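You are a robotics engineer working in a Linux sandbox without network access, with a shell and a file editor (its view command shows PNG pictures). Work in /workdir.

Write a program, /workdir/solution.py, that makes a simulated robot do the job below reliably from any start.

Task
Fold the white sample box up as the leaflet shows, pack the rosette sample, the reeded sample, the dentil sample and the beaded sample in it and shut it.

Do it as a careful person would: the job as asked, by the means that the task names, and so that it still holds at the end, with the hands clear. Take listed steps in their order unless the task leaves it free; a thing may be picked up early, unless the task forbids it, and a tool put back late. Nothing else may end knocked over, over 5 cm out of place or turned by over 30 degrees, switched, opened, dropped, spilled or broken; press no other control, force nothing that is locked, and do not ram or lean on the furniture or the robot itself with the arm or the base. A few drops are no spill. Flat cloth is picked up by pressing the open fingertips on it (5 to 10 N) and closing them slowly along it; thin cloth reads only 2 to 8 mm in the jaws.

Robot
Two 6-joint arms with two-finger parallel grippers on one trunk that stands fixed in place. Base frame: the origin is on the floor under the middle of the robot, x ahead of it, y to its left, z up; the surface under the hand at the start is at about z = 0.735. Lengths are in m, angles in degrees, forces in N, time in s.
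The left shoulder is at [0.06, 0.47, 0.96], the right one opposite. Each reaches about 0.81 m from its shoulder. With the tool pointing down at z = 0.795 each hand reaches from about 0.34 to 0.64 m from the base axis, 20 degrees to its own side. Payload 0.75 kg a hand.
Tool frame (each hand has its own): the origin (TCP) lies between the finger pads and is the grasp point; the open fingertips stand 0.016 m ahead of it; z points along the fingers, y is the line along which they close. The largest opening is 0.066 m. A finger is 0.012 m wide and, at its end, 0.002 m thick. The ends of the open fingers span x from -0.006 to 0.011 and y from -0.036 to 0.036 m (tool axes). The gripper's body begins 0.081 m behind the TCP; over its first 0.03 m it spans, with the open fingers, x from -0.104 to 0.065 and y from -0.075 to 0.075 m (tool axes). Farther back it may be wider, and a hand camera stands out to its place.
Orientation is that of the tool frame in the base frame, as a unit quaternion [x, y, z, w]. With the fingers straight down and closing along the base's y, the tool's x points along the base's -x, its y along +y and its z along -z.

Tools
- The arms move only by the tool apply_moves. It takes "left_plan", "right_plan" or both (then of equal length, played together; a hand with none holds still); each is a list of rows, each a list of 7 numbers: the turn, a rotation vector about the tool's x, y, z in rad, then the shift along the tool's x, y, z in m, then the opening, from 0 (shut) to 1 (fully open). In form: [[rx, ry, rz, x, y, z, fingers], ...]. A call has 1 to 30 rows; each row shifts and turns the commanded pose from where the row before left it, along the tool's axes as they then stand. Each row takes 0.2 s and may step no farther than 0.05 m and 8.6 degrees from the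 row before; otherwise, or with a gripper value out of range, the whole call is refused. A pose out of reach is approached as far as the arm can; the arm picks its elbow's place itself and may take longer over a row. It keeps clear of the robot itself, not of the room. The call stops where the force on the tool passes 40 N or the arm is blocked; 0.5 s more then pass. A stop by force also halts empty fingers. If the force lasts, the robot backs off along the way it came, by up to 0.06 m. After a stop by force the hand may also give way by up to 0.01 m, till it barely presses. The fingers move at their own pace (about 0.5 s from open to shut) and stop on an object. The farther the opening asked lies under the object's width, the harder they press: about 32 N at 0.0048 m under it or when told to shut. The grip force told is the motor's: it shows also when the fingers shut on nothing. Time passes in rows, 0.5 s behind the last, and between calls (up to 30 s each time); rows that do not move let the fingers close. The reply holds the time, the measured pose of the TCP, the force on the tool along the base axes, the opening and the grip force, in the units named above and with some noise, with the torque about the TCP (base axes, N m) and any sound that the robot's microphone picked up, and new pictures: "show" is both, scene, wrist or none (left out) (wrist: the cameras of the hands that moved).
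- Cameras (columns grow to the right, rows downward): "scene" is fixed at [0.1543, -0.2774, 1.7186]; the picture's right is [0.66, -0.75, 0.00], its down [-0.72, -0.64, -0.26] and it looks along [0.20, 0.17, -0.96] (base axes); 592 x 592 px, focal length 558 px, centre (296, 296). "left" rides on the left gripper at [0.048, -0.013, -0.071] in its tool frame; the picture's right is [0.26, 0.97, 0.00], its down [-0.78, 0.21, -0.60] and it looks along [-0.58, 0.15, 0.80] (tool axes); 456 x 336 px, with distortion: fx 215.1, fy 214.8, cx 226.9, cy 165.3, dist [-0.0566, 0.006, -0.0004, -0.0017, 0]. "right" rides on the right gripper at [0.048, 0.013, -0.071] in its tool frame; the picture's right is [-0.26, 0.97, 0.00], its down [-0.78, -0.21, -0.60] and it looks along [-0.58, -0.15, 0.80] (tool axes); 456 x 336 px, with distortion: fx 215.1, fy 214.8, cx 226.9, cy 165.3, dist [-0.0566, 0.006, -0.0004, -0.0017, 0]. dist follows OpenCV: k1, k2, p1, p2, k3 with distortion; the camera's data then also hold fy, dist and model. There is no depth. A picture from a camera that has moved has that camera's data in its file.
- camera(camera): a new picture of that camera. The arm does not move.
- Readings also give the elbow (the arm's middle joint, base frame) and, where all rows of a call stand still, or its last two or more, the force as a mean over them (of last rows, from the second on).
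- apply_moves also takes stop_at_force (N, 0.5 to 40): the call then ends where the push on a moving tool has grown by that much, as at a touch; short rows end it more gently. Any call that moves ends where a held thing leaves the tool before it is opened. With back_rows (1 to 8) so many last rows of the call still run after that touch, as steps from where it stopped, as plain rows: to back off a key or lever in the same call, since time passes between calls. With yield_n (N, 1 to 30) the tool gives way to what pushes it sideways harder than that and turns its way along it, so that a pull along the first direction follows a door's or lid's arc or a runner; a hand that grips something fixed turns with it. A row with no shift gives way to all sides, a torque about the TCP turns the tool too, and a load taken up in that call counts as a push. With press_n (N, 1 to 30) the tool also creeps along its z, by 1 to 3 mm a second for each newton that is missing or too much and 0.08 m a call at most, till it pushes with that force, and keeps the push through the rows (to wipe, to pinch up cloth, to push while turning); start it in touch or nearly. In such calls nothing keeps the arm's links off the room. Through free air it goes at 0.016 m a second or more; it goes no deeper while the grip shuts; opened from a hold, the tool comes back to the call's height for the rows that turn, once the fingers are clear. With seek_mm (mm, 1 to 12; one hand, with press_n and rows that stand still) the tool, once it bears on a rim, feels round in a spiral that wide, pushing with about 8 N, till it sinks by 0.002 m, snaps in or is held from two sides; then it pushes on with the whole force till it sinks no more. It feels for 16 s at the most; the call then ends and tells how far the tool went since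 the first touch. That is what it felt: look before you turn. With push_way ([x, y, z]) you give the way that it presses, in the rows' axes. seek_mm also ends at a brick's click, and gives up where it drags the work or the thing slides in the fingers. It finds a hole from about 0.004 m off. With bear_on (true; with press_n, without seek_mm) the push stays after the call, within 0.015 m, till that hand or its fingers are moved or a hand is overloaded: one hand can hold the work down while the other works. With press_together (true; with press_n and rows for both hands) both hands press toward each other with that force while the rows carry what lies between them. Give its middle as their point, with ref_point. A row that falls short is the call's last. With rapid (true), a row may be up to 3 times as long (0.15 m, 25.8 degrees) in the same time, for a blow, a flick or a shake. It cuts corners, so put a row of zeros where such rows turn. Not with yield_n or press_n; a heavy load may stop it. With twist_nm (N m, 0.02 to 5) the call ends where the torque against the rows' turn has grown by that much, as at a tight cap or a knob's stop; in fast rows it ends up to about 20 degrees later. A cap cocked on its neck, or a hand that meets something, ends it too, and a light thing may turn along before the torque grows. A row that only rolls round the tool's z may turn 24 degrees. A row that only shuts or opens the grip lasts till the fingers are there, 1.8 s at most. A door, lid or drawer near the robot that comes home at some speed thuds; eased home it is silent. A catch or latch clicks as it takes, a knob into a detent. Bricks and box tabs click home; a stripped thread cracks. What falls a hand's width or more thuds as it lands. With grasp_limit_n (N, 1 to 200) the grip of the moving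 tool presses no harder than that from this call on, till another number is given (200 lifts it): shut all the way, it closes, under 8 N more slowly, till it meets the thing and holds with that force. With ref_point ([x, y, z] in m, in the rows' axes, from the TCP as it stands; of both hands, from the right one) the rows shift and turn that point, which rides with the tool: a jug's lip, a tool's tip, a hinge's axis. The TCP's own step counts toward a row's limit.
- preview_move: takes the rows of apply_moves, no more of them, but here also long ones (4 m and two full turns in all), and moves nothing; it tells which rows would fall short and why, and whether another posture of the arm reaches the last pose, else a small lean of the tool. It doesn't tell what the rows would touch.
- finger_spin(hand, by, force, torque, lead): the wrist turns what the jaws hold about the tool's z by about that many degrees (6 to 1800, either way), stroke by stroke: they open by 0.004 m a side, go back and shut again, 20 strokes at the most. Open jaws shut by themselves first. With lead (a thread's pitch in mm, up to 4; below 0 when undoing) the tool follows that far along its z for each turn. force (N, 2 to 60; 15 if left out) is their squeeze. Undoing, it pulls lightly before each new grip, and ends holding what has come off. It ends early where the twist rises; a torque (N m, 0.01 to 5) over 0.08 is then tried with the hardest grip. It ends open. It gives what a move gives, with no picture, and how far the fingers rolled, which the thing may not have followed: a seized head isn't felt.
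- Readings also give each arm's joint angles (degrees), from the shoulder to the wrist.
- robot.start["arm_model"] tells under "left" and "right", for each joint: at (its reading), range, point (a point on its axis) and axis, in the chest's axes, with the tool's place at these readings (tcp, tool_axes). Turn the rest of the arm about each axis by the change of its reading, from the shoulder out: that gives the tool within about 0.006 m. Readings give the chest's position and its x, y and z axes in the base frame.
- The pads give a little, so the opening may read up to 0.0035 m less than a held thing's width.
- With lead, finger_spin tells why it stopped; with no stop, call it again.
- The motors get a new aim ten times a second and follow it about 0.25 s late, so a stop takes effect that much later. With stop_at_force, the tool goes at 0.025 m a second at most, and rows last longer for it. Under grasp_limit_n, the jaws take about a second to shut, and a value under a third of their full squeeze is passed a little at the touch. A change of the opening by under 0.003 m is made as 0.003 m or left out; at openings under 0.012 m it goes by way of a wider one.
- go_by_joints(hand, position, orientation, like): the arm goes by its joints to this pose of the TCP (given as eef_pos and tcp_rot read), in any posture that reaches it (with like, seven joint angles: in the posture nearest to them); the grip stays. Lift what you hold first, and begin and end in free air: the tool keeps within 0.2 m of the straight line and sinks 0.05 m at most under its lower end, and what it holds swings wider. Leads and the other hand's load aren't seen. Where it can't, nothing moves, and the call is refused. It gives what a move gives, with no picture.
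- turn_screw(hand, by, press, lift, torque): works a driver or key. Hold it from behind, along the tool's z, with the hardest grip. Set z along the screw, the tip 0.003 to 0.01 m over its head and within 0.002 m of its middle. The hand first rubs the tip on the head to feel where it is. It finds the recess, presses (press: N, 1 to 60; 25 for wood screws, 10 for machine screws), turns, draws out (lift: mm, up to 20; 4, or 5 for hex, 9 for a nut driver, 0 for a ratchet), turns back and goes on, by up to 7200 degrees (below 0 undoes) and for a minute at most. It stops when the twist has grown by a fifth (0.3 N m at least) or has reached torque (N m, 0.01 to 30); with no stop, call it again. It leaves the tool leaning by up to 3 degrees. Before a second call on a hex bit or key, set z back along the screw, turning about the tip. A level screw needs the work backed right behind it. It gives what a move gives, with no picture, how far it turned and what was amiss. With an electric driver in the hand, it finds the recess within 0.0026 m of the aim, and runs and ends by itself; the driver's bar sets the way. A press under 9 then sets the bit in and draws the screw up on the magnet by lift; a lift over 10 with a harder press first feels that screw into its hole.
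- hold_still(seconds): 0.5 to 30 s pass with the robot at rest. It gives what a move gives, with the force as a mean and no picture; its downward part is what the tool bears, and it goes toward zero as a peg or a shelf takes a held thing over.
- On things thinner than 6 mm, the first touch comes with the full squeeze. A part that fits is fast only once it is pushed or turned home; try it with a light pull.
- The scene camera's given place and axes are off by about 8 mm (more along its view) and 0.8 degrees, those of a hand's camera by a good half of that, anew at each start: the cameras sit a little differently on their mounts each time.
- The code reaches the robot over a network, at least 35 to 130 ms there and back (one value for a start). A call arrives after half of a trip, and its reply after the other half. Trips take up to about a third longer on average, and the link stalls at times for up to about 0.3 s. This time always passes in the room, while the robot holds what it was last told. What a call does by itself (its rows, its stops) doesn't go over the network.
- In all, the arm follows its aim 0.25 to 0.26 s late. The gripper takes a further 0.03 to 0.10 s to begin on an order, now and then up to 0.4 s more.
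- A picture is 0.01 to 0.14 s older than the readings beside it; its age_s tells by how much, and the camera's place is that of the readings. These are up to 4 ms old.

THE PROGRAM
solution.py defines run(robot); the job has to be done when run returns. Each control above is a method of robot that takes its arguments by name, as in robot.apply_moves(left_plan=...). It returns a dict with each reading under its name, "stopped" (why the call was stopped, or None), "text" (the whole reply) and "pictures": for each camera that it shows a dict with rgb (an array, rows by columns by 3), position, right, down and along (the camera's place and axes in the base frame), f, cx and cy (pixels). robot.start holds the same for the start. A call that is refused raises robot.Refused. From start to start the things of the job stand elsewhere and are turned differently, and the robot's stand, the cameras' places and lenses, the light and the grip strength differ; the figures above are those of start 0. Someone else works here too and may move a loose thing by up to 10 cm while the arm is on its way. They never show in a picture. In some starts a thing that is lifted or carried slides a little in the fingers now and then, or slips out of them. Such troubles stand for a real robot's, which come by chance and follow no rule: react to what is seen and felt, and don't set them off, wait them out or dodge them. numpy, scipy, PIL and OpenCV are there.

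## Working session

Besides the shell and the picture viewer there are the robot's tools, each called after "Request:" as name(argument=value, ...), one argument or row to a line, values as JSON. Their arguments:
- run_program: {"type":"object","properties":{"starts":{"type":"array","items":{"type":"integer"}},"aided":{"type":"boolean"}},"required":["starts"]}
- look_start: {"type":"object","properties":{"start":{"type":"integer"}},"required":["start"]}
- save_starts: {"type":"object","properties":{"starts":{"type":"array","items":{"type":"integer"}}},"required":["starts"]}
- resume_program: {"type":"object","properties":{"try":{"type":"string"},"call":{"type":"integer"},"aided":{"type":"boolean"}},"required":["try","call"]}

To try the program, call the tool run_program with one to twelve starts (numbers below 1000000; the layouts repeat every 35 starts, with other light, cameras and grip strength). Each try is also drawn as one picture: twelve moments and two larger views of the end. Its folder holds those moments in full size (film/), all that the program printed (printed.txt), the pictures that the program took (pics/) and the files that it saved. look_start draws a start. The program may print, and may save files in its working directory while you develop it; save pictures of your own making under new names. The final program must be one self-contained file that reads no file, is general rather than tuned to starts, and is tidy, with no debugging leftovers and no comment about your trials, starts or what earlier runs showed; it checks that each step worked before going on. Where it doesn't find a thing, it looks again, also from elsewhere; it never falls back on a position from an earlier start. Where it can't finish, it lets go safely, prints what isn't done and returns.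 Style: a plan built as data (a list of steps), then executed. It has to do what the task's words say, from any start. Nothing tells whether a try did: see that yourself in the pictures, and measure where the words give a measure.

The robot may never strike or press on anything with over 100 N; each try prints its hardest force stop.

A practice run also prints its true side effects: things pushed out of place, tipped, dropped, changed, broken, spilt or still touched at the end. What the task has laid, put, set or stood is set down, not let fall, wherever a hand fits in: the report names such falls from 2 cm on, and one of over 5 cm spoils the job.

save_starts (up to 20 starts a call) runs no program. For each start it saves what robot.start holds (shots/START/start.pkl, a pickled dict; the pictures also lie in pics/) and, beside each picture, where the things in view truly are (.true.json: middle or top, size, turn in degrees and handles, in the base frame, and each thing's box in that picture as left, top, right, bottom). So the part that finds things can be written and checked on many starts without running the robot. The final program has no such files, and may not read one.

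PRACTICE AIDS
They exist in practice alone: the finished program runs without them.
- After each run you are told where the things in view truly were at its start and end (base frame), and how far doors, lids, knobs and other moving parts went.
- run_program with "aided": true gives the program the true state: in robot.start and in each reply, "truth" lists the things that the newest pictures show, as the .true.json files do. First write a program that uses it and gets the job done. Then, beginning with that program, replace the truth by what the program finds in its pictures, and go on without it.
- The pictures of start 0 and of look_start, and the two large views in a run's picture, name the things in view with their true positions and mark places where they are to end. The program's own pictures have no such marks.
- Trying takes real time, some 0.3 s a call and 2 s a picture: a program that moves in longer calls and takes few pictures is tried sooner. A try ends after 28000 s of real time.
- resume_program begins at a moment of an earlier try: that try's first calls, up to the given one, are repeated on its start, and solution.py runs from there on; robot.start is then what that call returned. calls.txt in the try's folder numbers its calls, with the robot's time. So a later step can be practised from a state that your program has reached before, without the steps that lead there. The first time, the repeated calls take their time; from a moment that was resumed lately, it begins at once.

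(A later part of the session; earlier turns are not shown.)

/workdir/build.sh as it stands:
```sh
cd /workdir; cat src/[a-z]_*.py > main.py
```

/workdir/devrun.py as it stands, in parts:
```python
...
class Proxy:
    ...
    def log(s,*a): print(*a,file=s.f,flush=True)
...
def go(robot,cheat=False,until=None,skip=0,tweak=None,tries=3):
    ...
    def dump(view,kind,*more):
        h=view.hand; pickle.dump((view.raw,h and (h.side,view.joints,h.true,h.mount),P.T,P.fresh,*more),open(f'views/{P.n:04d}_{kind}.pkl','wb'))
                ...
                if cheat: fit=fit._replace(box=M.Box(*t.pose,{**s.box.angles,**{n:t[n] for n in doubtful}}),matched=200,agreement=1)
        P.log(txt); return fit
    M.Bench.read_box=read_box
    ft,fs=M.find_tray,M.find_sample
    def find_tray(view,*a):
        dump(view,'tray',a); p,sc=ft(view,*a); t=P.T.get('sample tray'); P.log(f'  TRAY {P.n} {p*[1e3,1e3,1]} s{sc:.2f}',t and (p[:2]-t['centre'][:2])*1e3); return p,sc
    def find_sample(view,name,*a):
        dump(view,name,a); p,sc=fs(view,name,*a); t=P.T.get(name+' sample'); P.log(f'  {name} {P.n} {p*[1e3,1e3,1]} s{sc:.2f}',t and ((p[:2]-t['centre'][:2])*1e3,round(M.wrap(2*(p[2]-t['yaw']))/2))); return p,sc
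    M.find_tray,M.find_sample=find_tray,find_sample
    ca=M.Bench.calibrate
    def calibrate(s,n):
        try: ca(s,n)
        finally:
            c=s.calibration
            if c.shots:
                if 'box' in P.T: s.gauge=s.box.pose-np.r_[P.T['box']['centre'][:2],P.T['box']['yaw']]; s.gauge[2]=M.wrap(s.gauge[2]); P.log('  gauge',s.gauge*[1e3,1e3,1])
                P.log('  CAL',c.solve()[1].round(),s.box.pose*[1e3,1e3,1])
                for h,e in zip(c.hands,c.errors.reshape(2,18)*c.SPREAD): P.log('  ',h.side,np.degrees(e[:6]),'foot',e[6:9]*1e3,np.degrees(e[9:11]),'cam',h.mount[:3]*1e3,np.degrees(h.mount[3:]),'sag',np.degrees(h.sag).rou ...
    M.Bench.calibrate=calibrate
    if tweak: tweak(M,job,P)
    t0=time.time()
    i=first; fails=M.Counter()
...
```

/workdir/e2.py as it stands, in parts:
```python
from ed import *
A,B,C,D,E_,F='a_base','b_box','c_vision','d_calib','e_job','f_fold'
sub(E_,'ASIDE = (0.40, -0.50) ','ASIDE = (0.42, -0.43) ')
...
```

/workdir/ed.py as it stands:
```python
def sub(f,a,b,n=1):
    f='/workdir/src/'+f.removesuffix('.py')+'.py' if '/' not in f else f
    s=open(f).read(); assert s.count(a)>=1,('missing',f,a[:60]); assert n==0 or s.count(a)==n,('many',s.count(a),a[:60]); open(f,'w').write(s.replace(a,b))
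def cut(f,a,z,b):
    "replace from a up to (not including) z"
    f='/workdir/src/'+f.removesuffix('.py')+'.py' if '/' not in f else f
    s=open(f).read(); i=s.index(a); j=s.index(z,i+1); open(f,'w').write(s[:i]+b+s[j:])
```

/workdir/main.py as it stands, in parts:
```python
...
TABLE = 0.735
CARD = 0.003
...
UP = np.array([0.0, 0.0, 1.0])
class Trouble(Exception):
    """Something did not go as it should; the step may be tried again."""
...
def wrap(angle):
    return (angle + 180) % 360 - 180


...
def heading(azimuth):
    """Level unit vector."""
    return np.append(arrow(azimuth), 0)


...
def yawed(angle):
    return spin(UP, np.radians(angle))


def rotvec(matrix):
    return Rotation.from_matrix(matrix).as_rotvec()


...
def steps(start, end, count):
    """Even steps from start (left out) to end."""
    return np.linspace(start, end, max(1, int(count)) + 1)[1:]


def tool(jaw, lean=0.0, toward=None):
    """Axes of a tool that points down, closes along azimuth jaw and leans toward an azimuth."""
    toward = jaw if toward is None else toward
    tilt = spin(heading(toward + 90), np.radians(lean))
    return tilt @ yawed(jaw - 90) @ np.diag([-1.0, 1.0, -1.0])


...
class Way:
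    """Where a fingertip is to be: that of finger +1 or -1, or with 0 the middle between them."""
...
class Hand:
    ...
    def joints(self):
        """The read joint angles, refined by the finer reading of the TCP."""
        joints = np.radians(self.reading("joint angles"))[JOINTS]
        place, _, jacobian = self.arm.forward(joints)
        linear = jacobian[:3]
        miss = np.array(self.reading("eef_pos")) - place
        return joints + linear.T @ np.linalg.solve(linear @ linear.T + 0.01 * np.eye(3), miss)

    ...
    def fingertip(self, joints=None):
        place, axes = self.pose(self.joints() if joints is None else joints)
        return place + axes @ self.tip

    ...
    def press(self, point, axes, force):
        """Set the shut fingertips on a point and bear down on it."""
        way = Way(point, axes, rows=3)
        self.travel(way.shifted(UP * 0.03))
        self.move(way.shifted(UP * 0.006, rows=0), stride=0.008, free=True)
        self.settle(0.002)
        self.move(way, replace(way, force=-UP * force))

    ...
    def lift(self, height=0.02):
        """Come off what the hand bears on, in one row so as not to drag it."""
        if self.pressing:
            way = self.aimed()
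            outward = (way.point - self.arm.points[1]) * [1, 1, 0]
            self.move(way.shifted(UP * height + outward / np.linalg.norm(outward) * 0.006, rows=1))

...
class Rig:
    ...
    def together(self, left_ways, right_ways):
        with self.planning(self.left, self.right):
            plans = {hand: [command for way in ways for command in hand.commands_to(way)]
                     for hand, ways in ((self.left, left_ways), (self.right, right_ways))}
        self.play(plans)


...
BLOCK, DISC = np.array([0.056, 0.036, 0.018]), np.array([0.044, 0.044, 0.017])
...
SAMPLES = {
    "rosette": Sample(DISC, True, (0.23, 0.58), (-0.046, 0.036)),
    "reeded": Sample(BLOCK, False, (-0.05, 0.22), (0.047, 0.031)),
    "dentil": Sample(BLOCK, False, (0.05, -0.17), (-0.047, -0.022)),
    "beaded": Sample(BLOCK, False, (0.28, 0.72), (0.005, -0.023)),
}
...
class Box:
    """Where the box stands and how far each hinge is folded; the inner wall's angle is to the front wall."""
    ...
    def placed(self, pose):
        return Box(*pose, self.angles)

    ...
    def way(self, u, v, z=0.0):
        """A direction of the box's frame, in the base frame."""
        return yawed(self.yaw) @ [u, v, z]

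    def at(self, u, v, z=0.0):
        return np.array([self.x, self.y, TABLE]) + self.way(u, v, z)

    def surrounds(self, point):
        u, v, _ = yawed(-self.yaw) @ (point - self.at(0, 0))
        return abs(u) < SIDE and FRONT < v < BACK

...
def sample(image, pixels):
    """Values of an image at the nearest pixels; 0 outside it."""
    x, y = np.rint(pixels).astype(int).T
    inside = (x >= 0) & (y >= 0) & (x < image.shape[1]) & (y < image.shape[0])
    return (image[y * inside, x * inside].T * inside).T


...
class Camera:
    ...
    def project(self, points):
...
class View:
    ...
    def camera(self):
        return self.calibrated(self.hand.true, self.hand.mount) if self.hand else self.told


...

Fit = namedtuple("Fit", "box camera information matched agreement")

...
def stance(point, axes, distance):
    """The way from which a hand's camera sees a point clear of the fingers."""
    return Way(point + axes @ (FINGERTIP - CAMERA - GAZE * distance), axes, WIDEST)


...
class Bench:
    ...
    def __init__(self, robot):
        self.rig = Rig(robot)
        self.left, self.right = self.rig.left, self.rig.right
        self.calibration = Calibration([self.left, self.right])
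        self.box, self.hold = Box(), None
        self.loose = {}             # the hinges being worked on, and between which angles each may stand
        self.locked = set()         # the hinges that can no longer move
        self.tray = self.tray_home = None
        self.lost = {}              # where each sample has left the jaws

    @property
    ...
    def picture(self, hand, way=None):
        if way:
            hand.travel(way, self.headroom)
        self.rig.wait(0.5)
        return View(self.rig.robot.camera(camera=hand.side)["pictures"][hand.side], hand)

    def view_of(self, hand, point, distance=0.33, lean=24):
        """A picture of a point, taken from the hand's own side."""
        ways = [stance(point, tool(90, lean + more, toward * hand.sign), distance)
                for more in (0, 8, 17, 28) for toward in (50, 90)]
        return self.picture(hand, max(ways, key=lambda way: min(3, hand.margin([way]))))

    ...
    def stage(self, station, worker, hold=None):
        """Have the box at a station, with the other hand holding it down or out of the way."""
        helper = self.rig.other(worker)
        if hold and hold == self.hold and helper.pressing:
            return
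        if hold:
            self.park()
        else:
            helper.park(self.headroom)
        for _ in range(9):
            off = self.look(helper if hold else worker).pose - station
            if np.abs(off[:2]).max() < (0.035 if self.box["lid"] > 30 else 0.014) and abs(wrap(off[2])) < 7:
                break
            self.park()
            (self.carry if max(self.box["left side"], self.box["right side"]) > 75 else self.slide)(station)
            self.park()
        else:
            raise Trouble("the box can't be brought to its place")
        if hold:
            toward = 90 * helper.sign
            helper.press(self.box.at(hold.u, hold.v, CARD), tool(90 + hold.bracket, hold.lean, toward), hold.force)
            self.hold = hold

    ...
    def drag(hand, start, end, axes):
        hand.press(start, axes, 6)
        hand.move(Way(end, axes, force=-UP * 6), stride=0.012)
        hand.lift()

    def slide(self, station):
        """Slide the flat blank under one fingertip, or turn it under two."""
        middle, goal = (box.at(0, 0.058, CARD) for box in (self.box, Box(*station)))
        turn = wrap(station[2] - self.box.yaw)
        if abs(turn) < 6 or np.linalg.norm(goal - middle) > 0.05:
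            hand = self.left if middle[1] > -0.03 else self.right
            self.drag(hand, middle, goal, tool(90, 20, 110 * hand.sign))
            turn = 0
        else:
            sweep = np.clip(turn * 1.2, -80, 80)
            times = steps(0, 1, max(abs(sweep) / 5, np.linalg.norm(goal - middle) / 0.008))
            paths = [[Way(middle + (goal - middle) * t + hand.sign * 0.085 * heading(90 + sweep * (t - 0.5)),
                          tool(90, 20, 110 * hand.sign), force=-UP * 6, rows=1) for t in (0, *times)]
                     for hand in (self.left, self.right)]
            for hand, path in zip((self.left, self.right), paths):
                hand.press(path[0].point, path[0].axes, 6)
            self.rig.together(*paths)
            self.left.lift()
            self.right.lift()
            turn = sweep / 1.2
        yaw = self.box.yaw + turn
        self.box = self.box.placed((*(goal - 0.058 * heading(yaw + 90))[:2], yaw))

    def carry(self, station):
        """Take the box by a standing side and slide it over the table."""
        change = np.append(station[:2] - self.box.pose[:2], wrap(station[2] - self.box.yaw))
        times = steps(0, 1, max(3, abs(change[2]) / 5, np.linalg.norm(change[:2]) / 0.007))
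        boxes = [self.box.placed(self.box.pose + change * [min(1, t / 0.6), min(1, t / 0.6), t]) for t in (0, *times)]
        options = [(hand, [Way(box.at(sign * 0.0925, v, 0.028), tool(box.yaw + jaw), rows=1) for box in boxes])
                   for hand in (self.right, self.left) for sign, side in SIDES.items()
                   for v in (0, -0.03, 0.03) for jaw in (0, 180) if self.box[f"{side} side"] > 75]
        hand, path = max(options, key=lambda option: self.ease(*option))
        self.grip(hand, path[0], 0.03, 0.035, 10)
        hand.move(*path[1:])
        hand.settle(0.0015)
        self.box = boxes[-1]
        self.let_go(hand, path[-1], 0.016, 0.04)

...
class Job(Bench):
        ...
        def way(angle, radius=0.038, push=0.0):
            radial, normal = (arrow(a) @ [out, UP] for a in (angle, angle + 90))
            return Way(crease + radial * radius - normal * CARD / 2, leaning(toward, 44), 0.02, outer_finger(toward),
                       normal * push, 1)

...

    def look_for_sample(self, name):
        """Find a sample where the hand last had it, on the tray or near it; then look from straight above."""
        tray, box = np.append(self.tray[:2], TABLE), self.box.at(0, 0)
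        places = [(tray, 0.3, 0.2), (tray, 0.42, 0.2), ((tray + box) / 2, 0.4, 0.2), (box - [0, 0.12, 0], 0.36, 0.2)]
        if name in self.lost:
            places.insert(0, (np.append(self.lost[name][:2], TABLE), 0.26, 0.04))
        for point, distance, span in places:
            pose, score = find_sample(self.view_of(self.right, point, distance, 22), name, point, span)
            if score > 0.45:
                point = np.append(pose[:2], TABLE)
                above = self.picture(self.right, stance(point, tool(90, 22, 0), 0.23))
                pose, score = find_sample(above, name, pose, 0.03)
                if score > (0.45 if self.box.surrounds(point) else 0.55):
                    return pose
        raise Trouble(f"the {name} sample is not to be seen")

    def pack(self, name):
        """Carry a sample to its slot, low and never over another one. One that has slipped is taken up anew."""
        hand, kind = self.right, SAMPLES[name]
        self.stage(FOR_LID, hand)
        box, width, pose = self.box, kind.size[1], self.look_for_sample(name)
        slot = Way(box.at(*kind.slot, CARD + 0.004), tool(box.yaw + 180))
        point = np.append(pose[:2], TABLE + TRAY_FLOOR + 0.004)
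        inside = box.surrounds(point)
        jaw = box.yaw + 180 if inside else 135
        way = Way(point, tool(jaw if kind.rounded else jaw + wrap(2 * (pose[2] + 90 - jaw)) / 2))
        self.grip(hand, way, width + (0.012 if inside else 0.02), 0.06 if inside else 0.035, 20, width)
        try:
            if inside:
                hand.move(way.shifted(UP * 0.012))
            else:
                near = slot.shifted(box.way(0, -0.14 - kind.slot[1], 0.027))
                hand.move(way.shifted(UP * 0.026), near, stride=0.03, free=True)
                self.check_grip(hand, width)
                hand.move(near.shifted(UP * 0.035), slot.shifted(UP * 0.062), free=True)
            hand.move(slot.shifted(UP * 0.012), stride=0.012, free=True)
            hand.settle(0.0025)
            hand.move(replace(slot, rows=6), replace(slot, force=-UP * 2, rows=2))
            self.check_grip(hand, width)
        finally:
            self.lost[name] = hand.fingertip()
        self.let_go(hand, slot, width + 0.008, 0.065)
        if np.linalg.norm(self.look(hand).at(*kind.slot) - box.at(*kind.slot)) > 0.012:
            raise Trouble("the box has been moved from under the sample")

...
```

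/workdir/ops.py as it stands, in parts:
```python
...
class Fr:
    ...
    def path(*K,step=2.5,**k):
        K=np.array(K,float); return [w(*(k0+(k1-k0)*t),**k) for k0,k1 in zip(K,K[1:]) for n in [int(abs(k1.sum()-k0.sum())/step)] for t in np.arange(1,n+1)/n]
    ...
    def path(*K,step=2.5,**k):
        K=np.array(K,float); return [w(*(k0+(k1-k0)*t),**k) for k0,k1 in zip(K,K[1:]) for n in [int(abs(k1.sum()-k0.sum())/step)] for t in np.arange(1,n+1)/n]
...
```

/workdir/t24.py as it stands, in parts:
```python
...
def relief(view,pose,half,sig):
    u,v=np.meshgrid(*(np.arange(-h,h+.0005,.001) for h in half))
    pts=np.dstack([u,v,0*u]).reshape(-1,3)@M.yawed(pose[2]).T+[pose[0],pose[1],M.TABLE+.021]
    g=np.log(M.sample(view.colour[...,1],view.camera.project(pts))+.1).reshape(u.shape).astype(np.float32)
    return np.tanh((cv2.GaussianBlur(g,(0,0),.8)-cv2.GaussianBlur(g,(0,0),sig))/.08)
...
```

```bash
cd /workdir; for k in 48 53 54 38; do echo "--- $k"; grep -n -B8 -A3 'together' runs/048_start$k/log.txt | sed -E 's/ (ros|ree|den|bea)=[^ ]*//g' | cut -c1-230 | head -48; done
```

```text
--- 48
69-75 slide>press>travel:354 L e[ 0.7  1.5 -0.4] F[-8  8  5] op0.0/26 | 
70-76 stage>slide>press:367 L e[0.4 0.5 0.4] F[-7  8  6] op0.0/26 | 
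71-77 stage>slide>press:369 L e[ 1.8 -1.2  1. ] F[-9  8 16] op0.0/26 | @=0.343,0.008,-39
72-78 slide>press>travel:354 R e[-0.2 -1.1  1.7] F[-11 -13   4] op0.0/24 | 
73-79 stage>slide>press:367 R e[0.6 1.8 2.3] F[ -7 -10   5] op0.0/23 | 
74-80 slide>press>settle:336 R e[1.1 2.2 1.3] F[4 5 5] op0.0/23 | 
75-81 slide>press>settle:336 R e[ 1.2 -0.2 -0.1] F[-6 -5  3] op0.0/24 | 
76-82 stage>slide>press:369 R e[ 3.4  0.6 -0.5] F[-1 -2 13] op0.0/24 | 
77:83 stage>slide>together:487 L e[-39.1   9.4   3.1] F[ 5 -3  0] op0.0/0 R e[ 41.2 -11.    2. ] F[ -9 -10   3] op0.0/24 | ls=1 @=0.340,0.015,-58 STOP stopped in row 11 (left hand): the force on the tool passed its limit at 40 N (
78-84 recover>park>travel:354 L e[-0.7  1.7 -3.4] F[12 -8 -2] op65.9/0 | 
79-85 recover>park>start:397 | 
80-86 recover>park>travel:354 R e[ 0.9  1.4 -3.5] F[11  8 -1] op65.9/0 | 
--
87-91 park>park>travel:354 L e[ 2.7 -0.3  0.7] F[10 -7 -1] op65.9/0 | 
88-92 slide>press>travel:354 L e[1.  0.3 2. ] F[-9  9  5] op0.0/25 | 
89-93 stage>slide>press:367 L e[ 0.8 -1.7  0.6] F[-8  9  6] op0.0/26 | 
90-94 stage>slide>press:369 L e[ 1.8 -2.5  1.1] F[-2  4 17] op0.0/26 | 
91-95 slide>press>travel:354 R e[ 0.1 -0.7  2.8] F[-11 -13   4] op0.0/26 | @=0.341,0.015,-58
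92-96 stage>slide>press:367 R e[-0.8  1.2  1.4] F[-12 -12   6] op0.0/25 | 
93-97 slide>press>settle:336 R e[-0.4  1.3 -0.2] F[-11 -12   6] op0.0/25 | @=0.341,0.014,-58
94-98 stage>slide>press:369 R e[ 0.4  2.2 -0.7] F[-3 -3 13] op0.0/26 | 
95:99 stage>slide>together:487 L e[-8.4 -2.3  0.8] F[-18  10  18] op0.0/26 R e[ 6.  -3.6 -0.1] F[14 10  1] op0.0/26 | @=0.338,0.023,-75
96-100 stage>slide>lift:380 L e[-1.2  0.   0. ] F[-1  1 -8] op0.0/25 | @=0.338,0.024,-76
97-101 stage>slide>lift:380 R e[-0.1  1.2 -0.4] F[-2 -3 -8] op0.0/25 | @=0.336,0.024,-76
98-102 park>park>travel:354 L e[-1.8  1.1  2. ] F[12 -6 -1] op65.5/0 | 
--
102-  SEE 106 n311 a0.97 0.337,0.021,-76.5  err[-2.7  0.1 -0.2]
103-107 park>park>travel:354 L e[ 0.5 -0.8 -1.9] F[12 -7  1] op65.5/0 | 
104-108 slide>press>travel:354 L e[0.2 1.4 0.6] F[-9  9  5] op0.0/26 | 
105-109 stage>slide>press:367 L e[ 1.  -0.1  0.3] F[-9  9  6] op0.0/26 | 
106-110 stage>slide>press:369 L e[ 2.6 -1.3  1. ] F[-8  8 14] op0.0/25 | @=0.337,0.023,-76
107-111 slide>press>travel:354 R e[ 0.7 -0.9  0.6] F[-11 -11   5] op0.0/26 | 
108-112 stage>slide>press:367 R e[ 0.7 -0.6  0.9] F[-10 -10   6] op0.0/26 | 
109-113 stage>slide>press:369 R e[ 1.2  0.7 -0.7] F[-6 -7 14] op0.0/25 | 
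110:114 stage>slide>together:487 L e[-4.3 -5.8  1. ] F[-11   2  15] op0.0/26 R e[ 6.5 -5.1  0. ] F[14 11  0] op0.0/25 | @=0.328,0.028,-82
111-115 stage>slide>lift:380 L e[-1.  -1.4  1.1] F[-2  1 -9] op0.0/26 | @=0.326,0.030,-82
112-116 stage>slide>lift:380 R e[ 1.6 -0.7 -0.7] F[-2 -4 -8] op0.0/26 | @=0.325,0.030,-82
113-117 park>park>travel:354 L e[-0.4  1.2 -1.2] F[12 -8 -1] op65.8/0 | 
--
118-122 park>park>travel:354 L e[ 0.3  1.3 -1.2] F[11 -8  1] op65.8/0 | 
119-123 slide>press>travel:354 L e[ 0.3 -1.1  1.1] F[-9  9  4] op0.0/26 | 
120-124 stage>slide>press:367 L e[ 0.7 -1.5  1.2] F[-8  8  7] op0.0/25 | 
121-125 slide>press>settle:336 L e[ 0.1 -1.7 -0.1] F[-1 -1  4] op0.0/26 | 
122-126 stage>slide>press:369 L e[ 0.1 -1.7  1.3] F[-10  10  16] op0.0/26 | @=0.326,0.029,-82
123-127 slide>press>travel:354 R e[ 1.1 -0.8  1.2] F[ -9 -11   5] op0.0/26 | @=0.326,0.028,-82
124-128 stage>slide>press:367 R e[-0.   0.5  0.3] F[-10 -10   6] op0.0/26 | 
125-129 stage>slide>press:369 R e[ 1.9  2.1 -0.6] F[ 0 -3 12] op0.0/26 | 
126:130 stage>slide>together:487 L e[-4.7 -7.3  1.2] F[ 1 -7 11] op0.0/26 R e[ 8.6 -3.3  0.1] F[14  9  1] op0.0/26 | @=0.323,0.030,-84
--- 53
69-75 slide>press>travel:354 L e[-0.6  0.9  1.3] F[-6  9  5] op0.0/26 | 
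70-76 stage>slide>press:367 L e[ 0.2 -2.4  1.2] F[-2  6  4] op0.0/26 | 
71-77 slide>press>settle:336 L e[ 0.7 -3.2  1. ] F[ 1 -2  5] op0.0/26 | 
72-78 slide>press>settle:336 L e[-0.5 -1.  -0.6] F[ 0 -1  4] op0.0/26 | 
73-79 stage>slide>press:369 L e[ 2.7 -1.1  0.6] F[-1  2 13] op0.0/26 | @=0.366,-0.010,-8
74-80 slide>press>travel:354 R e[-0.7 -1.5  1.5] F[-11 -12   4] op0.0/26 | 
75-81 stage>slide>press:367 R e[0.6 0.3 1.3] F[-10 -12   4] op0.0/25 | 
76-82 stage>slide>press:369 R e[2.3 2.  2.3] F[-5 -8 16] op0.0/26 | 
77:83 stage>slide>together:487 L e[-22.7   9.    1.3] F[ 5 -5  0] op0.0/0 R e[ 25.7 -14.5   2.8] F[-6 -6  1] op0.0/26 | llw=1 @=0.354,-0.011,-45 STOP stopped in row 16 (left hand): the force on the tool passed its limit at 40 N (t
78-84 recover>park>travel:354 L e[ 1.   2.6 -4.1] F[10 -7 -3] op66.0/0 | @=0.354,-0.010,-45
79-85 recover>park>start:397 | 
80-86 recover>park>travel:354 R e[ 1.5 -2.3 -4.8] F[ 9  7 -2] op66.0/0 | 
--
91-95 stage>slide>press:369 L e[-0.5 -0.8  0.6] F[-4  5 18] op0.0/26 | @=0.355,-0.011,-45
92-96 slide>press>travel:354 R e[1.8 1.6 1.2] F[ -9 -10   4] op0.0/25 | 
93-97 stage>slide>press:367 R e[1.8 3.3 3.2] F[-3 -4  4] op0.0/26 | 
94-98 slide>press>settle:336 R e[-2.9  0.7 -2. ] F[1 2 4] op0.0/26 | 
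95-99 slide>press>settle:336 R e[-2.2  0.5 -1. ] F[-12 -11   4] op0.0/26 | 
96-100 slide>press>settle:336 R e[-0.3 -2.  -1.5] F[12 12 -7] op0.0/26 | 
97-101 slide>press>settle:336 R e[ 2.6 -2.1  0.9] F[12 11 -6] op0.0/26 | 
98-102 stage>slide>press:369 R e[ 4.5 -0.9  2.5] F[-3 -4 15] op0.0/26 | 
99:103 stage>slide>together:487 L e[-10.3  -3.1   0.2] F[-17   9  20] op0.0/26 R e[ 9.7 -6.8  2.1] F[11  5  2] op0.0/25 | @=0.336,0.007,-75
100-104 stage>slide>lift:380 L e[-3.4 -0.6  1.3] F[-1 -1 -9] op0.0/25 | @=0.335,0.008,-76
101-105 stage>slide>lift:380 R e[ 2.1 -1.4  0.8] F[ 1  0 -7] op0.0/26 | @=0.334,0.008,-76
102-106 park>park>travel:354 L e[-1.8  0.8 -1.5] F[10 -8 -3] op65.6/0 | 
--
108-112 slide>press>travel:354 L e[ 3.  -1.3  0.5] F[-7  8  6] op0.0/26 | 
109-113 stage>slide>press:367 L e[ 2.1 -4.1  4.4] F[-2  3  6] op0.0/26 | 
110-114 slide>press>settle:336 L e[ 0.2 -0.8  0.6] F[ 1 -1  5] op0.0/26 | 
111-115 stage>slide>press:369 L e[-0.6 -1.2  0.4] F[-4  5 18] op0.0/26 | @=0.334,0.007,-76
112-116 slide>press>travel:354 R e[0.3 0.3 0.6] F[-8 -9  4] op0.0/26 | 
113-117 stage>slide>press:367 R e[0.9 2.4 1.6] F[-5 -7  4] op0.0/26 | 
114-118 slide>press>settle:336 R e[-0.2  0.1 -0.6] F[4 4 3] op0.0/26 | 
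115-119 stage>slide>press:369 R e[1.4 1.7 2.4] F[ -9 -10  19] op0.0/26 | 
116:120 stage>slide>together:487 L e[-5.8 -4.4  0.8] F[ 5 -8  3] op0.0/26 R e[ 8.3 -3.8  2.4] F[13  7  4] op0.0/26 | @=0.316,0.028,-87
117-121 stage>slide>lift:380 L e[ 0.  -4.3  0.1] F[ 0  0 -8] op0.0/26 | @=0.314,0.030,-88
118-122 stage>slide>lift:380 R e[-0.7  1.4  1.5] F[ 2  0 -8] op0.0/26 | @=0.313,0.030,-88
119-123 park>park>travel:354 L e[-2.5  1.3 -1.8] F[10 -6 -2] op66.0/0 | 
--- 54
69-75 stage>slide>press:367 L e[-1.1  0.2 -0.2] F[-8  7  6] op0.0/23 | 
70-76 stage>slide>press:369 L e[ 1.1 -2.   0.5] F[-6  4 14] op0.0/23 | @=0.369,0.013,-27
71-77 slide>press>travel:354 R e[2.  0.2 2.2] F[-13 -14   4] op0.0/24 | 
72-78 stage>slide>press:367 R e[1.8 1.  0.7] F[-12 -14   5] op0.0/24 | 
73-79 slide>press>settle:336 R e[2.4 3.1 0.2] F[ 9  9 -7] op0.0/24 | 
74-80 slide>press>settle:336 R e[-0.6  2.6  0.2] F[10 12 -8] op0.0/24 | 
75-81 slide>press>settle:336 R e[-1.4 -0.   0.7] F[15 15 -7] op0.0/24 | 
76-82 stage>slide>press:369 R e[1.  2.3 1.8] F[-2 -2 14] op0.0/24 | 
77:83 stage>slide>together:487 L e[-37.3  19.9   2.7] F[ 4 -5 -1] op0.0/0 R e[ 53.2 -10.5   6.6] F[-8 -9  2] op0.0/24 | ls=1 @=0.364,0.010,-45 STOP stopped in row 12 (left hand): the force on the tool passed its limit at 40 N (the
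78-84 recover>park>travel:354 L e[-2.1  3.3 -3.1] F[11 -8 -1] op65.8/0 | 
79-85 recover>park>start:397 | 
80-86 recover>park>travel:354 R e[ 1.1 -0.4 -5.4] F[10  7 -1] op65.5/0 | 
--
88-92 slide>press>travel:354 L e[ 0.3 -0.2  1.2] F[-8  9  4] op0.0/23 | 
89-93 stage>slide>press:367 L e[ 2.  -1.8  0.5] F[-6  5  5] op0.0/23 | 
90-94 slide>press>settle:336 L e[ 0.8 -0.7  0.1] F[  7  -6 -10] op0.0/23 | 
91-95 stage>slide>press:369 L e[ 1.6 -1.7  0.4] F[-7  6 18] op0.0/22 | @=0.365,0.009,-45
92-96 slide>press>travel:354 R e[0.8 1.2 1.9] F[-11 -13   4] op0.0/26 | 
93-97 stage>slide>press:367 R e[1.2 1.  2.9] F[-7 -8  5] op0.0/25 | 
94-98 slide>press>settle:336 R e[-0.7  1.7 -0.1] F[-6 -6  4] op0.0/25 | 
95-99 stage>slide>press:369 R e[0.8 3.7 1.6] F[ 1  0 14] op0.0/26 | 
96:100 stage>slide>together:487 L e[-6.1 -1.9  0.3] F[-18  13  20] op0.0/23 R e[ 8.1 -4.4  2.6] F[13  7  4] op0.0/26 | @=0.355,0.009,-64
97-101 stage>slide>lift:380 L e[ 0.6 -1.6  0.8] F[-4  2 -9] op0.0/22 | @=0.354,0.009,-65
98-102 stage>slide>lift:380 R e[-2.  -1.2 -3. ] F[-2 -1 -8] op0.0/26 | @=0.351,0.009,-65
99-103 park>park>travel:354 L e[ 0.5 -0.9  0.4] F[12 -6 -2] op66.1/0 | 
--
106-110 stage>slide>press:367 L e[ 1.7 -1.8  1.5] F[-6  5  6] op0.0/24 | 
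107-111 slide>press>settle:336 L e[ 1.3 -3.6  1.2] F[ 2 -3  4] op0.0/24 | 
108-112 slide>press>settle:336 L e[-0.  -1.   0.3] F[10 -9 -9] op0.0/24 | 
109-113 stage>slide>press:369 L e[ 0.4 -1.3  0.6] F[-10   8  18] op0.0/24 | @=0.352,0.008,-65
110-114 slide>press>travel:354 R e[ 0.5 -0.8  0.7] F[-9 -9  5] op0.0/23 | 
111-115 stage>slide>press:367 R e[0.9 1.7 1.9] F[-6 -6  5] op0.0/24 | 
112-116 slide>press>settle:336 R e[-1.4  0.1 -0.7] F[1 1 3] op0.0/24 | 
113-117 stage>slide>press:369 R e[0.9 1.1 1.5] F[-10  -9  17] op0.0/24 | @=0.353,0.008,-65
114:118 stage>slide>together:487 L e[-9.1 -7.1  0.5] F[-18   8  19] op0.0/25 R e[ 8.3 -4.1  2.2] F[12  8  4] op0.0/24 | @=0.336,0.016,-75
115-119 stage>slide>lift:380 L e[-2.4 -2.9  0.4] F[-3  2 -7] op0.0/25 | @=0.336,0.017,-75
116-120 stage>slide>lift:380 R e[ 0.2  0.3 -1.2] F[-1 -2 -8] op0.0/24 | @=0.334,0.017,-75
117-121 park>park>travel:354 L e[-0.1 -0.8 -0.2] F[11 -8 -1] op65.8/0 | 
--
122-126 park>park>travel:354 L e[-0.2 -2.  -0.3] F[12 -7  1] op65.8/0 | 
123-127 slide>press>travel:354 L e[ 0.7  0.5 -0.1] F[-9  8  4] op0.0/24 | 
124-128 stage>slide>press:367 L e[-0.1  0.   0.1] F[-8  9  6] op0.0/23 | 
125-129 stage>slide>press:369 L e[ 1.4 -0.9  0.6] F[-5  4 16] op0.0/23 | @=0.334,0.016,-75
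126-130 slide>press>travel:354 R e[0.4 0.6 1.5] F[-9 -9  4] op0.0/24 | 
127-131 stage>slide>press:367 R e[0.9 2.3 2.4] F[-5 -6  5] op0.0/25 | 
128-132 slide>press>settle:336 R e[ 0.3  1.7 -0. ] F[1 2 3] op0.0/25 | 
129-133 stage>slide>press:369 R e[0.2 1.8 1.6] F[ 0 -2 17] op0.0/24 | 
130:134 stage>slide>together:487 L e[-3.3 -3.6  0.9] F[-4 -2  6] op0.0/23 R e[ 6.6 -3.6  2.2] F[12  8  4] op0.0/25 | @=0.321,0.030,-85
--- 38
72-78 stage>slide>press:369 L e[ 0.4 -2.3  0.7] F[-2  2 13] op0.0/24 | 
73-79 slide>press>travel:354 R e[1.5 0.4 2.1] F[-12 -14   2] op0.0/24 | 
74-80 stage>slide>press:367 R e[1.7 1.5 2. ] F[-7 -7  4] op0.0/24 | 
75-81 slide>press>settle:336 R e[-0.9 -0.8 -2.8] F[3 3 4] op0.0/24 | 
76-82 slide>press>settle:336 R e[0.3 0.6 2.1] F[-3 -2 -6] op0.0/23 | 
77-83 slide>press>settle:336 R e[0.7 0.1 2.1] F[15 16 -6] op0.0/23 | 
78-84 slide>press>settle:336 R e[1.2 0.5 1.8] F[15 16 -5] op0.0/24 | 
79-85 stage>slide>press:369 R e[0.3 0.9 1.2] F[-2 -4 16] op0.0/23 | 
80:86 stage>slide>together:487 L e[-5.7 -0.   0.5] F[-17  15  20] op0.0/24 R e[ 8.  -5.7  1.8] F[11  7  4] op0.0/24 | lfe=1 ls=1 @=0.371,-0.005,-53
81-87 stage>slide>lift:380 L e[-1.4 -0.1 -0.6] F[-3  2 -8] op0.0/23 | @=0.369,-0.004,-53
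82-88 stage>slide>lift:380 R e[ 1.9  0.3 -1.7] F[ 0 -2 -7] op0.0/23 | @=0.368,-0.004,-53
83-89 park>park>travel:354 L e[-2.3 -2.7 -0.7] F[12 -8  0] op66.1/0 | 
--
89-95 slide>press>travel:354 L e[0.1 1.4 0.6] F[-10   9   5] op0.0/22 | 
90-96 stage>slide>press:367 L e[0.6 0.1 2.1] F[-9  9  6] op0.0/22 | 
91-97 slide>press>settle:336 L e[ 1.3 -0.4  0. ] F[-4  6  6] op0.0/22 | 
92-98 stage>slide>press:369 L e[ 2.3 -0.8  0.7] F[-6  5 16] op0.0/23 | @=0.369,-0.005,-54
93-99 slide>press>travel:354 R e[ 1.  -1.1  1.1] F[-10 -10   4] op0.0/23 | 
94-100 stage>slide>press:367 R e[1.6 1.5 1.4] F[-7 -7  4] op0.0/23 | 
95-101 slide>press>settle:336 R e[ 0.5  0.8 -0.2] F[4 3 4] op0.0/24 | 
96-102 stage>slide>press:369 R e[1.1 1.4 1.2] F[-6 -6 16] op0.0/23 | @=0.369,-0.005,-53
97:103 stage>slide>together:487 L e[-8.9 -4.   0.7] F[-19  10  21] op0.0/22 R e[ 7.  -4.5  1.6] F[11  8  2] op0.0/23 | @=0.347,0.010,-68
98-104 stage>slide>lift:380 L e[-0.3  3.2 -2.5] F[-4  2 -8] op0.0/23 | @=0.347,0.010,-69
99-105 stage>slide>lift:380 R e[ 0.2 -1.4  1.2] F[-1 -2 -7] op0.0/23 | @=0.345,0.010,-69
100-106 park>park>travel:354 L e[-1.6 -1.4  1.3] F[11 -7 -2] op66.1/0 | lfe=0
--
104-  SEE 110 n308 a0.99 0.349,0.007,-69.2  err[-0.8  1.2  0.7]
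105-111 park>park>travel:354 L e[ 2.9 -2.   0.3] F[11 -8  2] op66.1/0 | 
106-112 slide>press>travel:354 L e[-0.5  1.6  1.2] F[-8  9  5] op0.0/24 | 
107-113 stage>slide>press:367 L e[-0.6  0.7  1. ] F[-8  8  5] op0.0/24 | 
108-114 stage>slide>press:369 L e[ 0.7 -0.2  0.6] F[-7  8 19] op0.0/24 | @=0.346,0.009,-69
109-115 slide>press>travel:354 R e[-1.1 -1.6 -1.9] F[-9 -9  4] op0.0/23 | 
110-116 stage>slide>press:367 R e[-0.4  0.2  0.8] F[ -9 -10   5] op0.0/23 | 
111-117 stage>slide>press:369 R e[0.7 1.2 1.2] F[-4 -4 15] op0.0/23 | @=0.346,0.008,-69
112:118 stage>slide>together:487 L e[-4.8 -2.8  0.6] F[-13   5  18] op0.0/24 R e[ 6.8 -4.7  1.7] F[12  8  3] op0.0/23 | @=0.325,0.027,-83
113-119 stage>slide>lift:380 L e[ 0.3  0.3 -0.9] F[-2  2 -8] op0.0/23 | @=0.324,0.029,-83
114-120 stage>slide>lift:380 R e[-1.2  1.6 -0.3] F[-1 -2 -7] op0.0/23 | @=0.323,0.029,-83
115-121 park>park>travel:354 L e[-0.2  1.8 -1.6] F[12 -8 -1] op66.1/0 | 
--
196-210 stage>slide>press:367 L e[ 2.9 -1.6  0.8] F[-4  4  6] op0.0/7 | 
197-211 slide>press>settle:336 L e[ 0.2 -2.1 -0.2] F[ 9 -8 -7] op0.0/7 | 
198-212 slide>press>settle:336 L e[-2.6 -0.4 -1.1] F[ 10 -12  -9] op0.0/8 | 
199-213 slide>press>settle:336 L e[-0.6  0.6 -0.1] F[-3  3 -8] op0.0/7 | 
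200-214 stage>slide>press:369 L e[ 1.8 -0.3  0.6] F[-5  6 14] op0.0/7 | 
201-215 slide>press>travel:354 R e[ 0.7 -0.9  1.3] F[-8 -8  4] op0.0/23 | 
202-216 stage>slide>press:367 R e[0.2 0.3 0.7] F[-7 -7  5] op0.0/23 | 
203-217 stage>slide>press:369 R e[1.3 1.4 0.9] F[-3 -4 15] op0.0/24 | 
204:218 stage>slide>together:487 L e[-2.9  2.4  0.4] F[-14  13  19] op0.0/8 R e[ 3.3 -1.6  1.4] F[11  9  0] op0.0/23 | @=0.319,-0.029,-85
```

```bash
cd /workdir; cp -r src /tmp/src_048
python3 - <<'E'
from ed import *
sub('c_vision','''Fit = namedtuple("Fit"''','''def relief(view, pose, half):
    """The pattern of light and shade at the height of a sample's top, so many millimetres round a pose."""
    u, v = np.meshgrid(*(np.arange(-n, n + 1) / 1000 for n in half))
    points = np.dstack([u, v, 0 * u]).reshape(-1, 3) @ yawed(pose[2]).T + [*pose[:2], TABLE + CARD + BLOCK[2]]
    shade = np.log(sample(view.colour[..., 1], view.camera.project(points)) + 0.1).reshape(u.shape)
    return np.tanh((cv2.GaussianBlur(shade, (0, 0), 0.8) - cv2.GaussianBlur(shade, (0, 0), 3.5)) / 0.08)


def find_relief(view, pattern, middle, span=45):
    """Look for a sample by the pattern on its top, which tells it even from white card."""
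    found = []
    for pose in middle + np.outer(range(-30, 31, 5), UP):
        around = relief(view, pose, np.array(pattern.shape[::-1]) // 2 + span)
        _, score, _, pixel = cv2.minMaxLoc(cv2.matchTemplate(around, pattern, cv2.TM_CCOEFF_NORMED))
        found.append((pose + yawed(pose[2]) @ np.append(np.array(pixel) - span, 0) / 1000, score))
    return max(found, key=lambda hit: hit[1])


Fit = namedtuple("Fit"''')
sub('e_job','''        self.lost = {}              # where each sample has left the jaws
''','''        self.lost = {}              # the pose in which each sample has left the jaws
        self.patterns = {}          # what each sample's top looks like
''')
cut('f_fold','    def look_for_sample(self, name):','    def pack(self, name):','''    def close_view(self, pose, toward=0):
        return self.picture(self.right, stance(np.append(pose[:2], TABLE), tool(90, 22, toward), 0.23))

    def look_for_sample(self, name):
        """Find a sample where the hand last had it, on the tray or near it."""
        if name in self.lost:
            for toward in (0, -90):
                pose, score = find_relief(self.close_view(self.lost[name], toward), self.patterns[name], self.lost[name])
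                if score > 0.5 and self.box.surrounds(np.append(pose[:2], TABLE)):
                    return pose
        tray, box = np.append(self.tray[:2], TABLE), self.box.at(0, 0)
        places = [(tray, 0.3, 0.2), (tray, 0.42, 0.2), ((tray + box) / 2, 0.4, 0.2), (box - [0, 0.12, 0], 0.36, 0.2)]
        if name in self.lost:
            places.insert(0, (np.append(self.lost[name][:2], TABLE), 0.26, 0.04))
        for point, distance, span in places:
            pose, score = find_sample(self.view_of(self.right, point, distance, 22), name, point, span)
            if score > 0.45 and not self.box.surrounds(np.append(pose[:2], TABLE)):
                view = self.close_view(pose)
                pose, score = find_sample(view, name, pose, 0.03)
                if score > 0.55:
                    self.patterns[name] = relief(view, pose, (SAMPLES[name].size[:2] * 400).astype(int))
                    return pose
        raise Trouble(f"the {name} sample is not to be seen")

''')
sub('f_fold','''            self.lost[name] = hand.fingertip()
''','''            turn = rotvec(hand.pose(hand.joints())[1] @ way.axes.T)[2]
            self.lost[name] = np.append(hand.fingertip()[:2], pose[2] + np.degrees(turn))
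''')
cut('e_job','    def slide(self, station):','    def carry(self, station):','''    def slide(self, station):
        """Slide the flat blank under one fingertip, or turn it under two, which it follows only in part."""
        middle, goal = (box.at(0, 0.058, CARD) for box in (self.box, Box(*station)))
        turn = wrap(station[2] - self.box.yaw)
        if abs(turn) < 6 or np.linalg.norm(goal - middle) > 0.05:
            hand = self.left if middle[1] > -0.03 else self.right
            self.drag(hand, middle, goal, tool(90, 20, 110 * hand.sign))
            turn = 0
        else:
            turn = np.clip(turn, -45, 45)
            self.twist(middle, goal, turn * 1.4)
        yaw = self.box.yaw + turn
        self.box = self.box.placed((*(goal - 0.058 * heading(yaw + 90))[:2], yaw))

    def twist(self, middle, goal, sweep):
        """Move two fingertips round a middle that goes to a goal. They push ahead too, so as not to dig in."""
        times, paths = steps(0, 1, max(abs(sweep) / 5, np.linalg.norm(goal - middle) / 0.008)), []
        for hand in (self.left, self.right):
            axes = tool(90, 20, 110 * hand.sign)
            points = [middle + (goal - middle) * t + hand.sign * 0.085 * heading(90 + sweep * (t - 0.5))
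                      for t in (0, *times)]
            paths.append([Way(end, axes, force=2.5 * (end - start) / np.linalg.norm(end - start) - 5 * UP, rows=1)
                          for start, end in zip(points, points[1:])])
            hand.press(points[0], axes, 5)
        with suppress(Trouble):
            self.rig.together(*paths)
        self.left.lift()
        self.right.lift()

''')
sub('e_job','for _ in range(9):','for _ in range(12):')
sub('./devrun.py','''    M.find_tray,M.find_sample=find_tray,find_sample
''','''    M.find_tray,M.find_sample=find_tray,find_sample
    fr_=M.find_relief
    def find_relief(view,pat,mid):
        name=sys._getframe(1).f_locals['name']; dump(view,'relief',name,pat,mid); p,sc=fr_(view,pat,mid); t=P.T.get(name+' sample'); P.log(f'  RELIEF {name} {P.n} from {mid*[1e3,1e3,1]} {p*[1e3,1e3,1]} s{sc:.2f}',t and ((p[:2]-t['centre'][:2])*1e3,round(M.wrap(2*(p[2]-t['yaw']))/2),t['tilt'])); return p,sc
    M.find_relief=find_relief
''')
E
sh build.sh; python3 -c "import main"; for k in 48 53 54 50; do grep -E '^== (2|3|21) ' runs/048_start$k/log.txt; done
cat > solution.py <<'E'
import sys,os; sys.path.insert(0,'/workdir')
import devrun
def run(robot): devrun.go(robot,cheat=False,until=3)
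E
```

```text
== 2 lay the blank between the arms call 59 t112 real158
== 2 lay the blank between the arms call 87 t163 real239
== 3 start the left side call 179 t349 real497
== 21 pack the rosette sample call 670 t1388 real2247
== 21 pack the rosette sample call 690 t1429 real2308
== 21 pack the rosette sample call 718 t1468 real2365
== 2 lay the blank between the arms call 59 t125 real170
== 2 lay the blank between the arms call 87 t180 real257
== 3 start the left side call 169 t345 real490
== 21 pack the rosette sample call 655 t1401 real2257
== 2 lay the blank between the arms call 58 t111 real153
== 2 lay the blank between the arms call 87 t167 real240
== 3 start the left side call 183 t363 real515
== 21 pack the rosette sample call 646 t1392 real2182
== 2 lay the blank between the arms call 63 t128 real179
== 3 start the left side call 136 t280 real395
== 21 pack the rosette sample call 642 t1337 real2145
```

```bash
cd /workdir; cat solution.py; grep -n "def twist" -A16 main.py; grep -n "def find_relief" main.py; ls runs | tail -4
```

```text
import sys,os; sys.path.insert(0,'/workdir')
import devrun
def run(robot): devrun.go(robot,cheat=False,until=3)
1139:    def twist(self, middle, goal, sweep):
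1140-        """Move two fingertips round a middle that goes to a goal. They push ahead too, so as not to dig in."""
1141-        times, paths = steps(0, 1, max(abs(sweep) / 5, np.linalg.norm(goal - middle) / 0.008)), []
1142-        for hand in (self.left, self.right):
1143-            axes = tool(90, 20, 110 * hand.sign)
1144-            points = [middle + (goal - middle) * t + hand.sign * 0.085 * heading(90 + sweep * (t - 0.5))
1145-                      for t in (0, *times)]
1146-            paths.append([Way(end, axes, force=2.5 * (end - start) / np.linalg.norm(end - start) - 5 * UP, rows=1)
1147-                          for start, end in zip(points, points[1:])])
1148-            hand.press(points[0], axes, 5)
1149-        with suppress(Trouble):
1150-            self.rig.together(*paths)
1151-        self.left.lift()
1152-        self.right.lift()
1153-
1154-    def carry(self, station):
1155-        """Take the box by a standing side and slide it over the table."""
824:def find_relief(view, pattern, middle, span=45):
048_start51
048_start52
048_start53
048_start54
```

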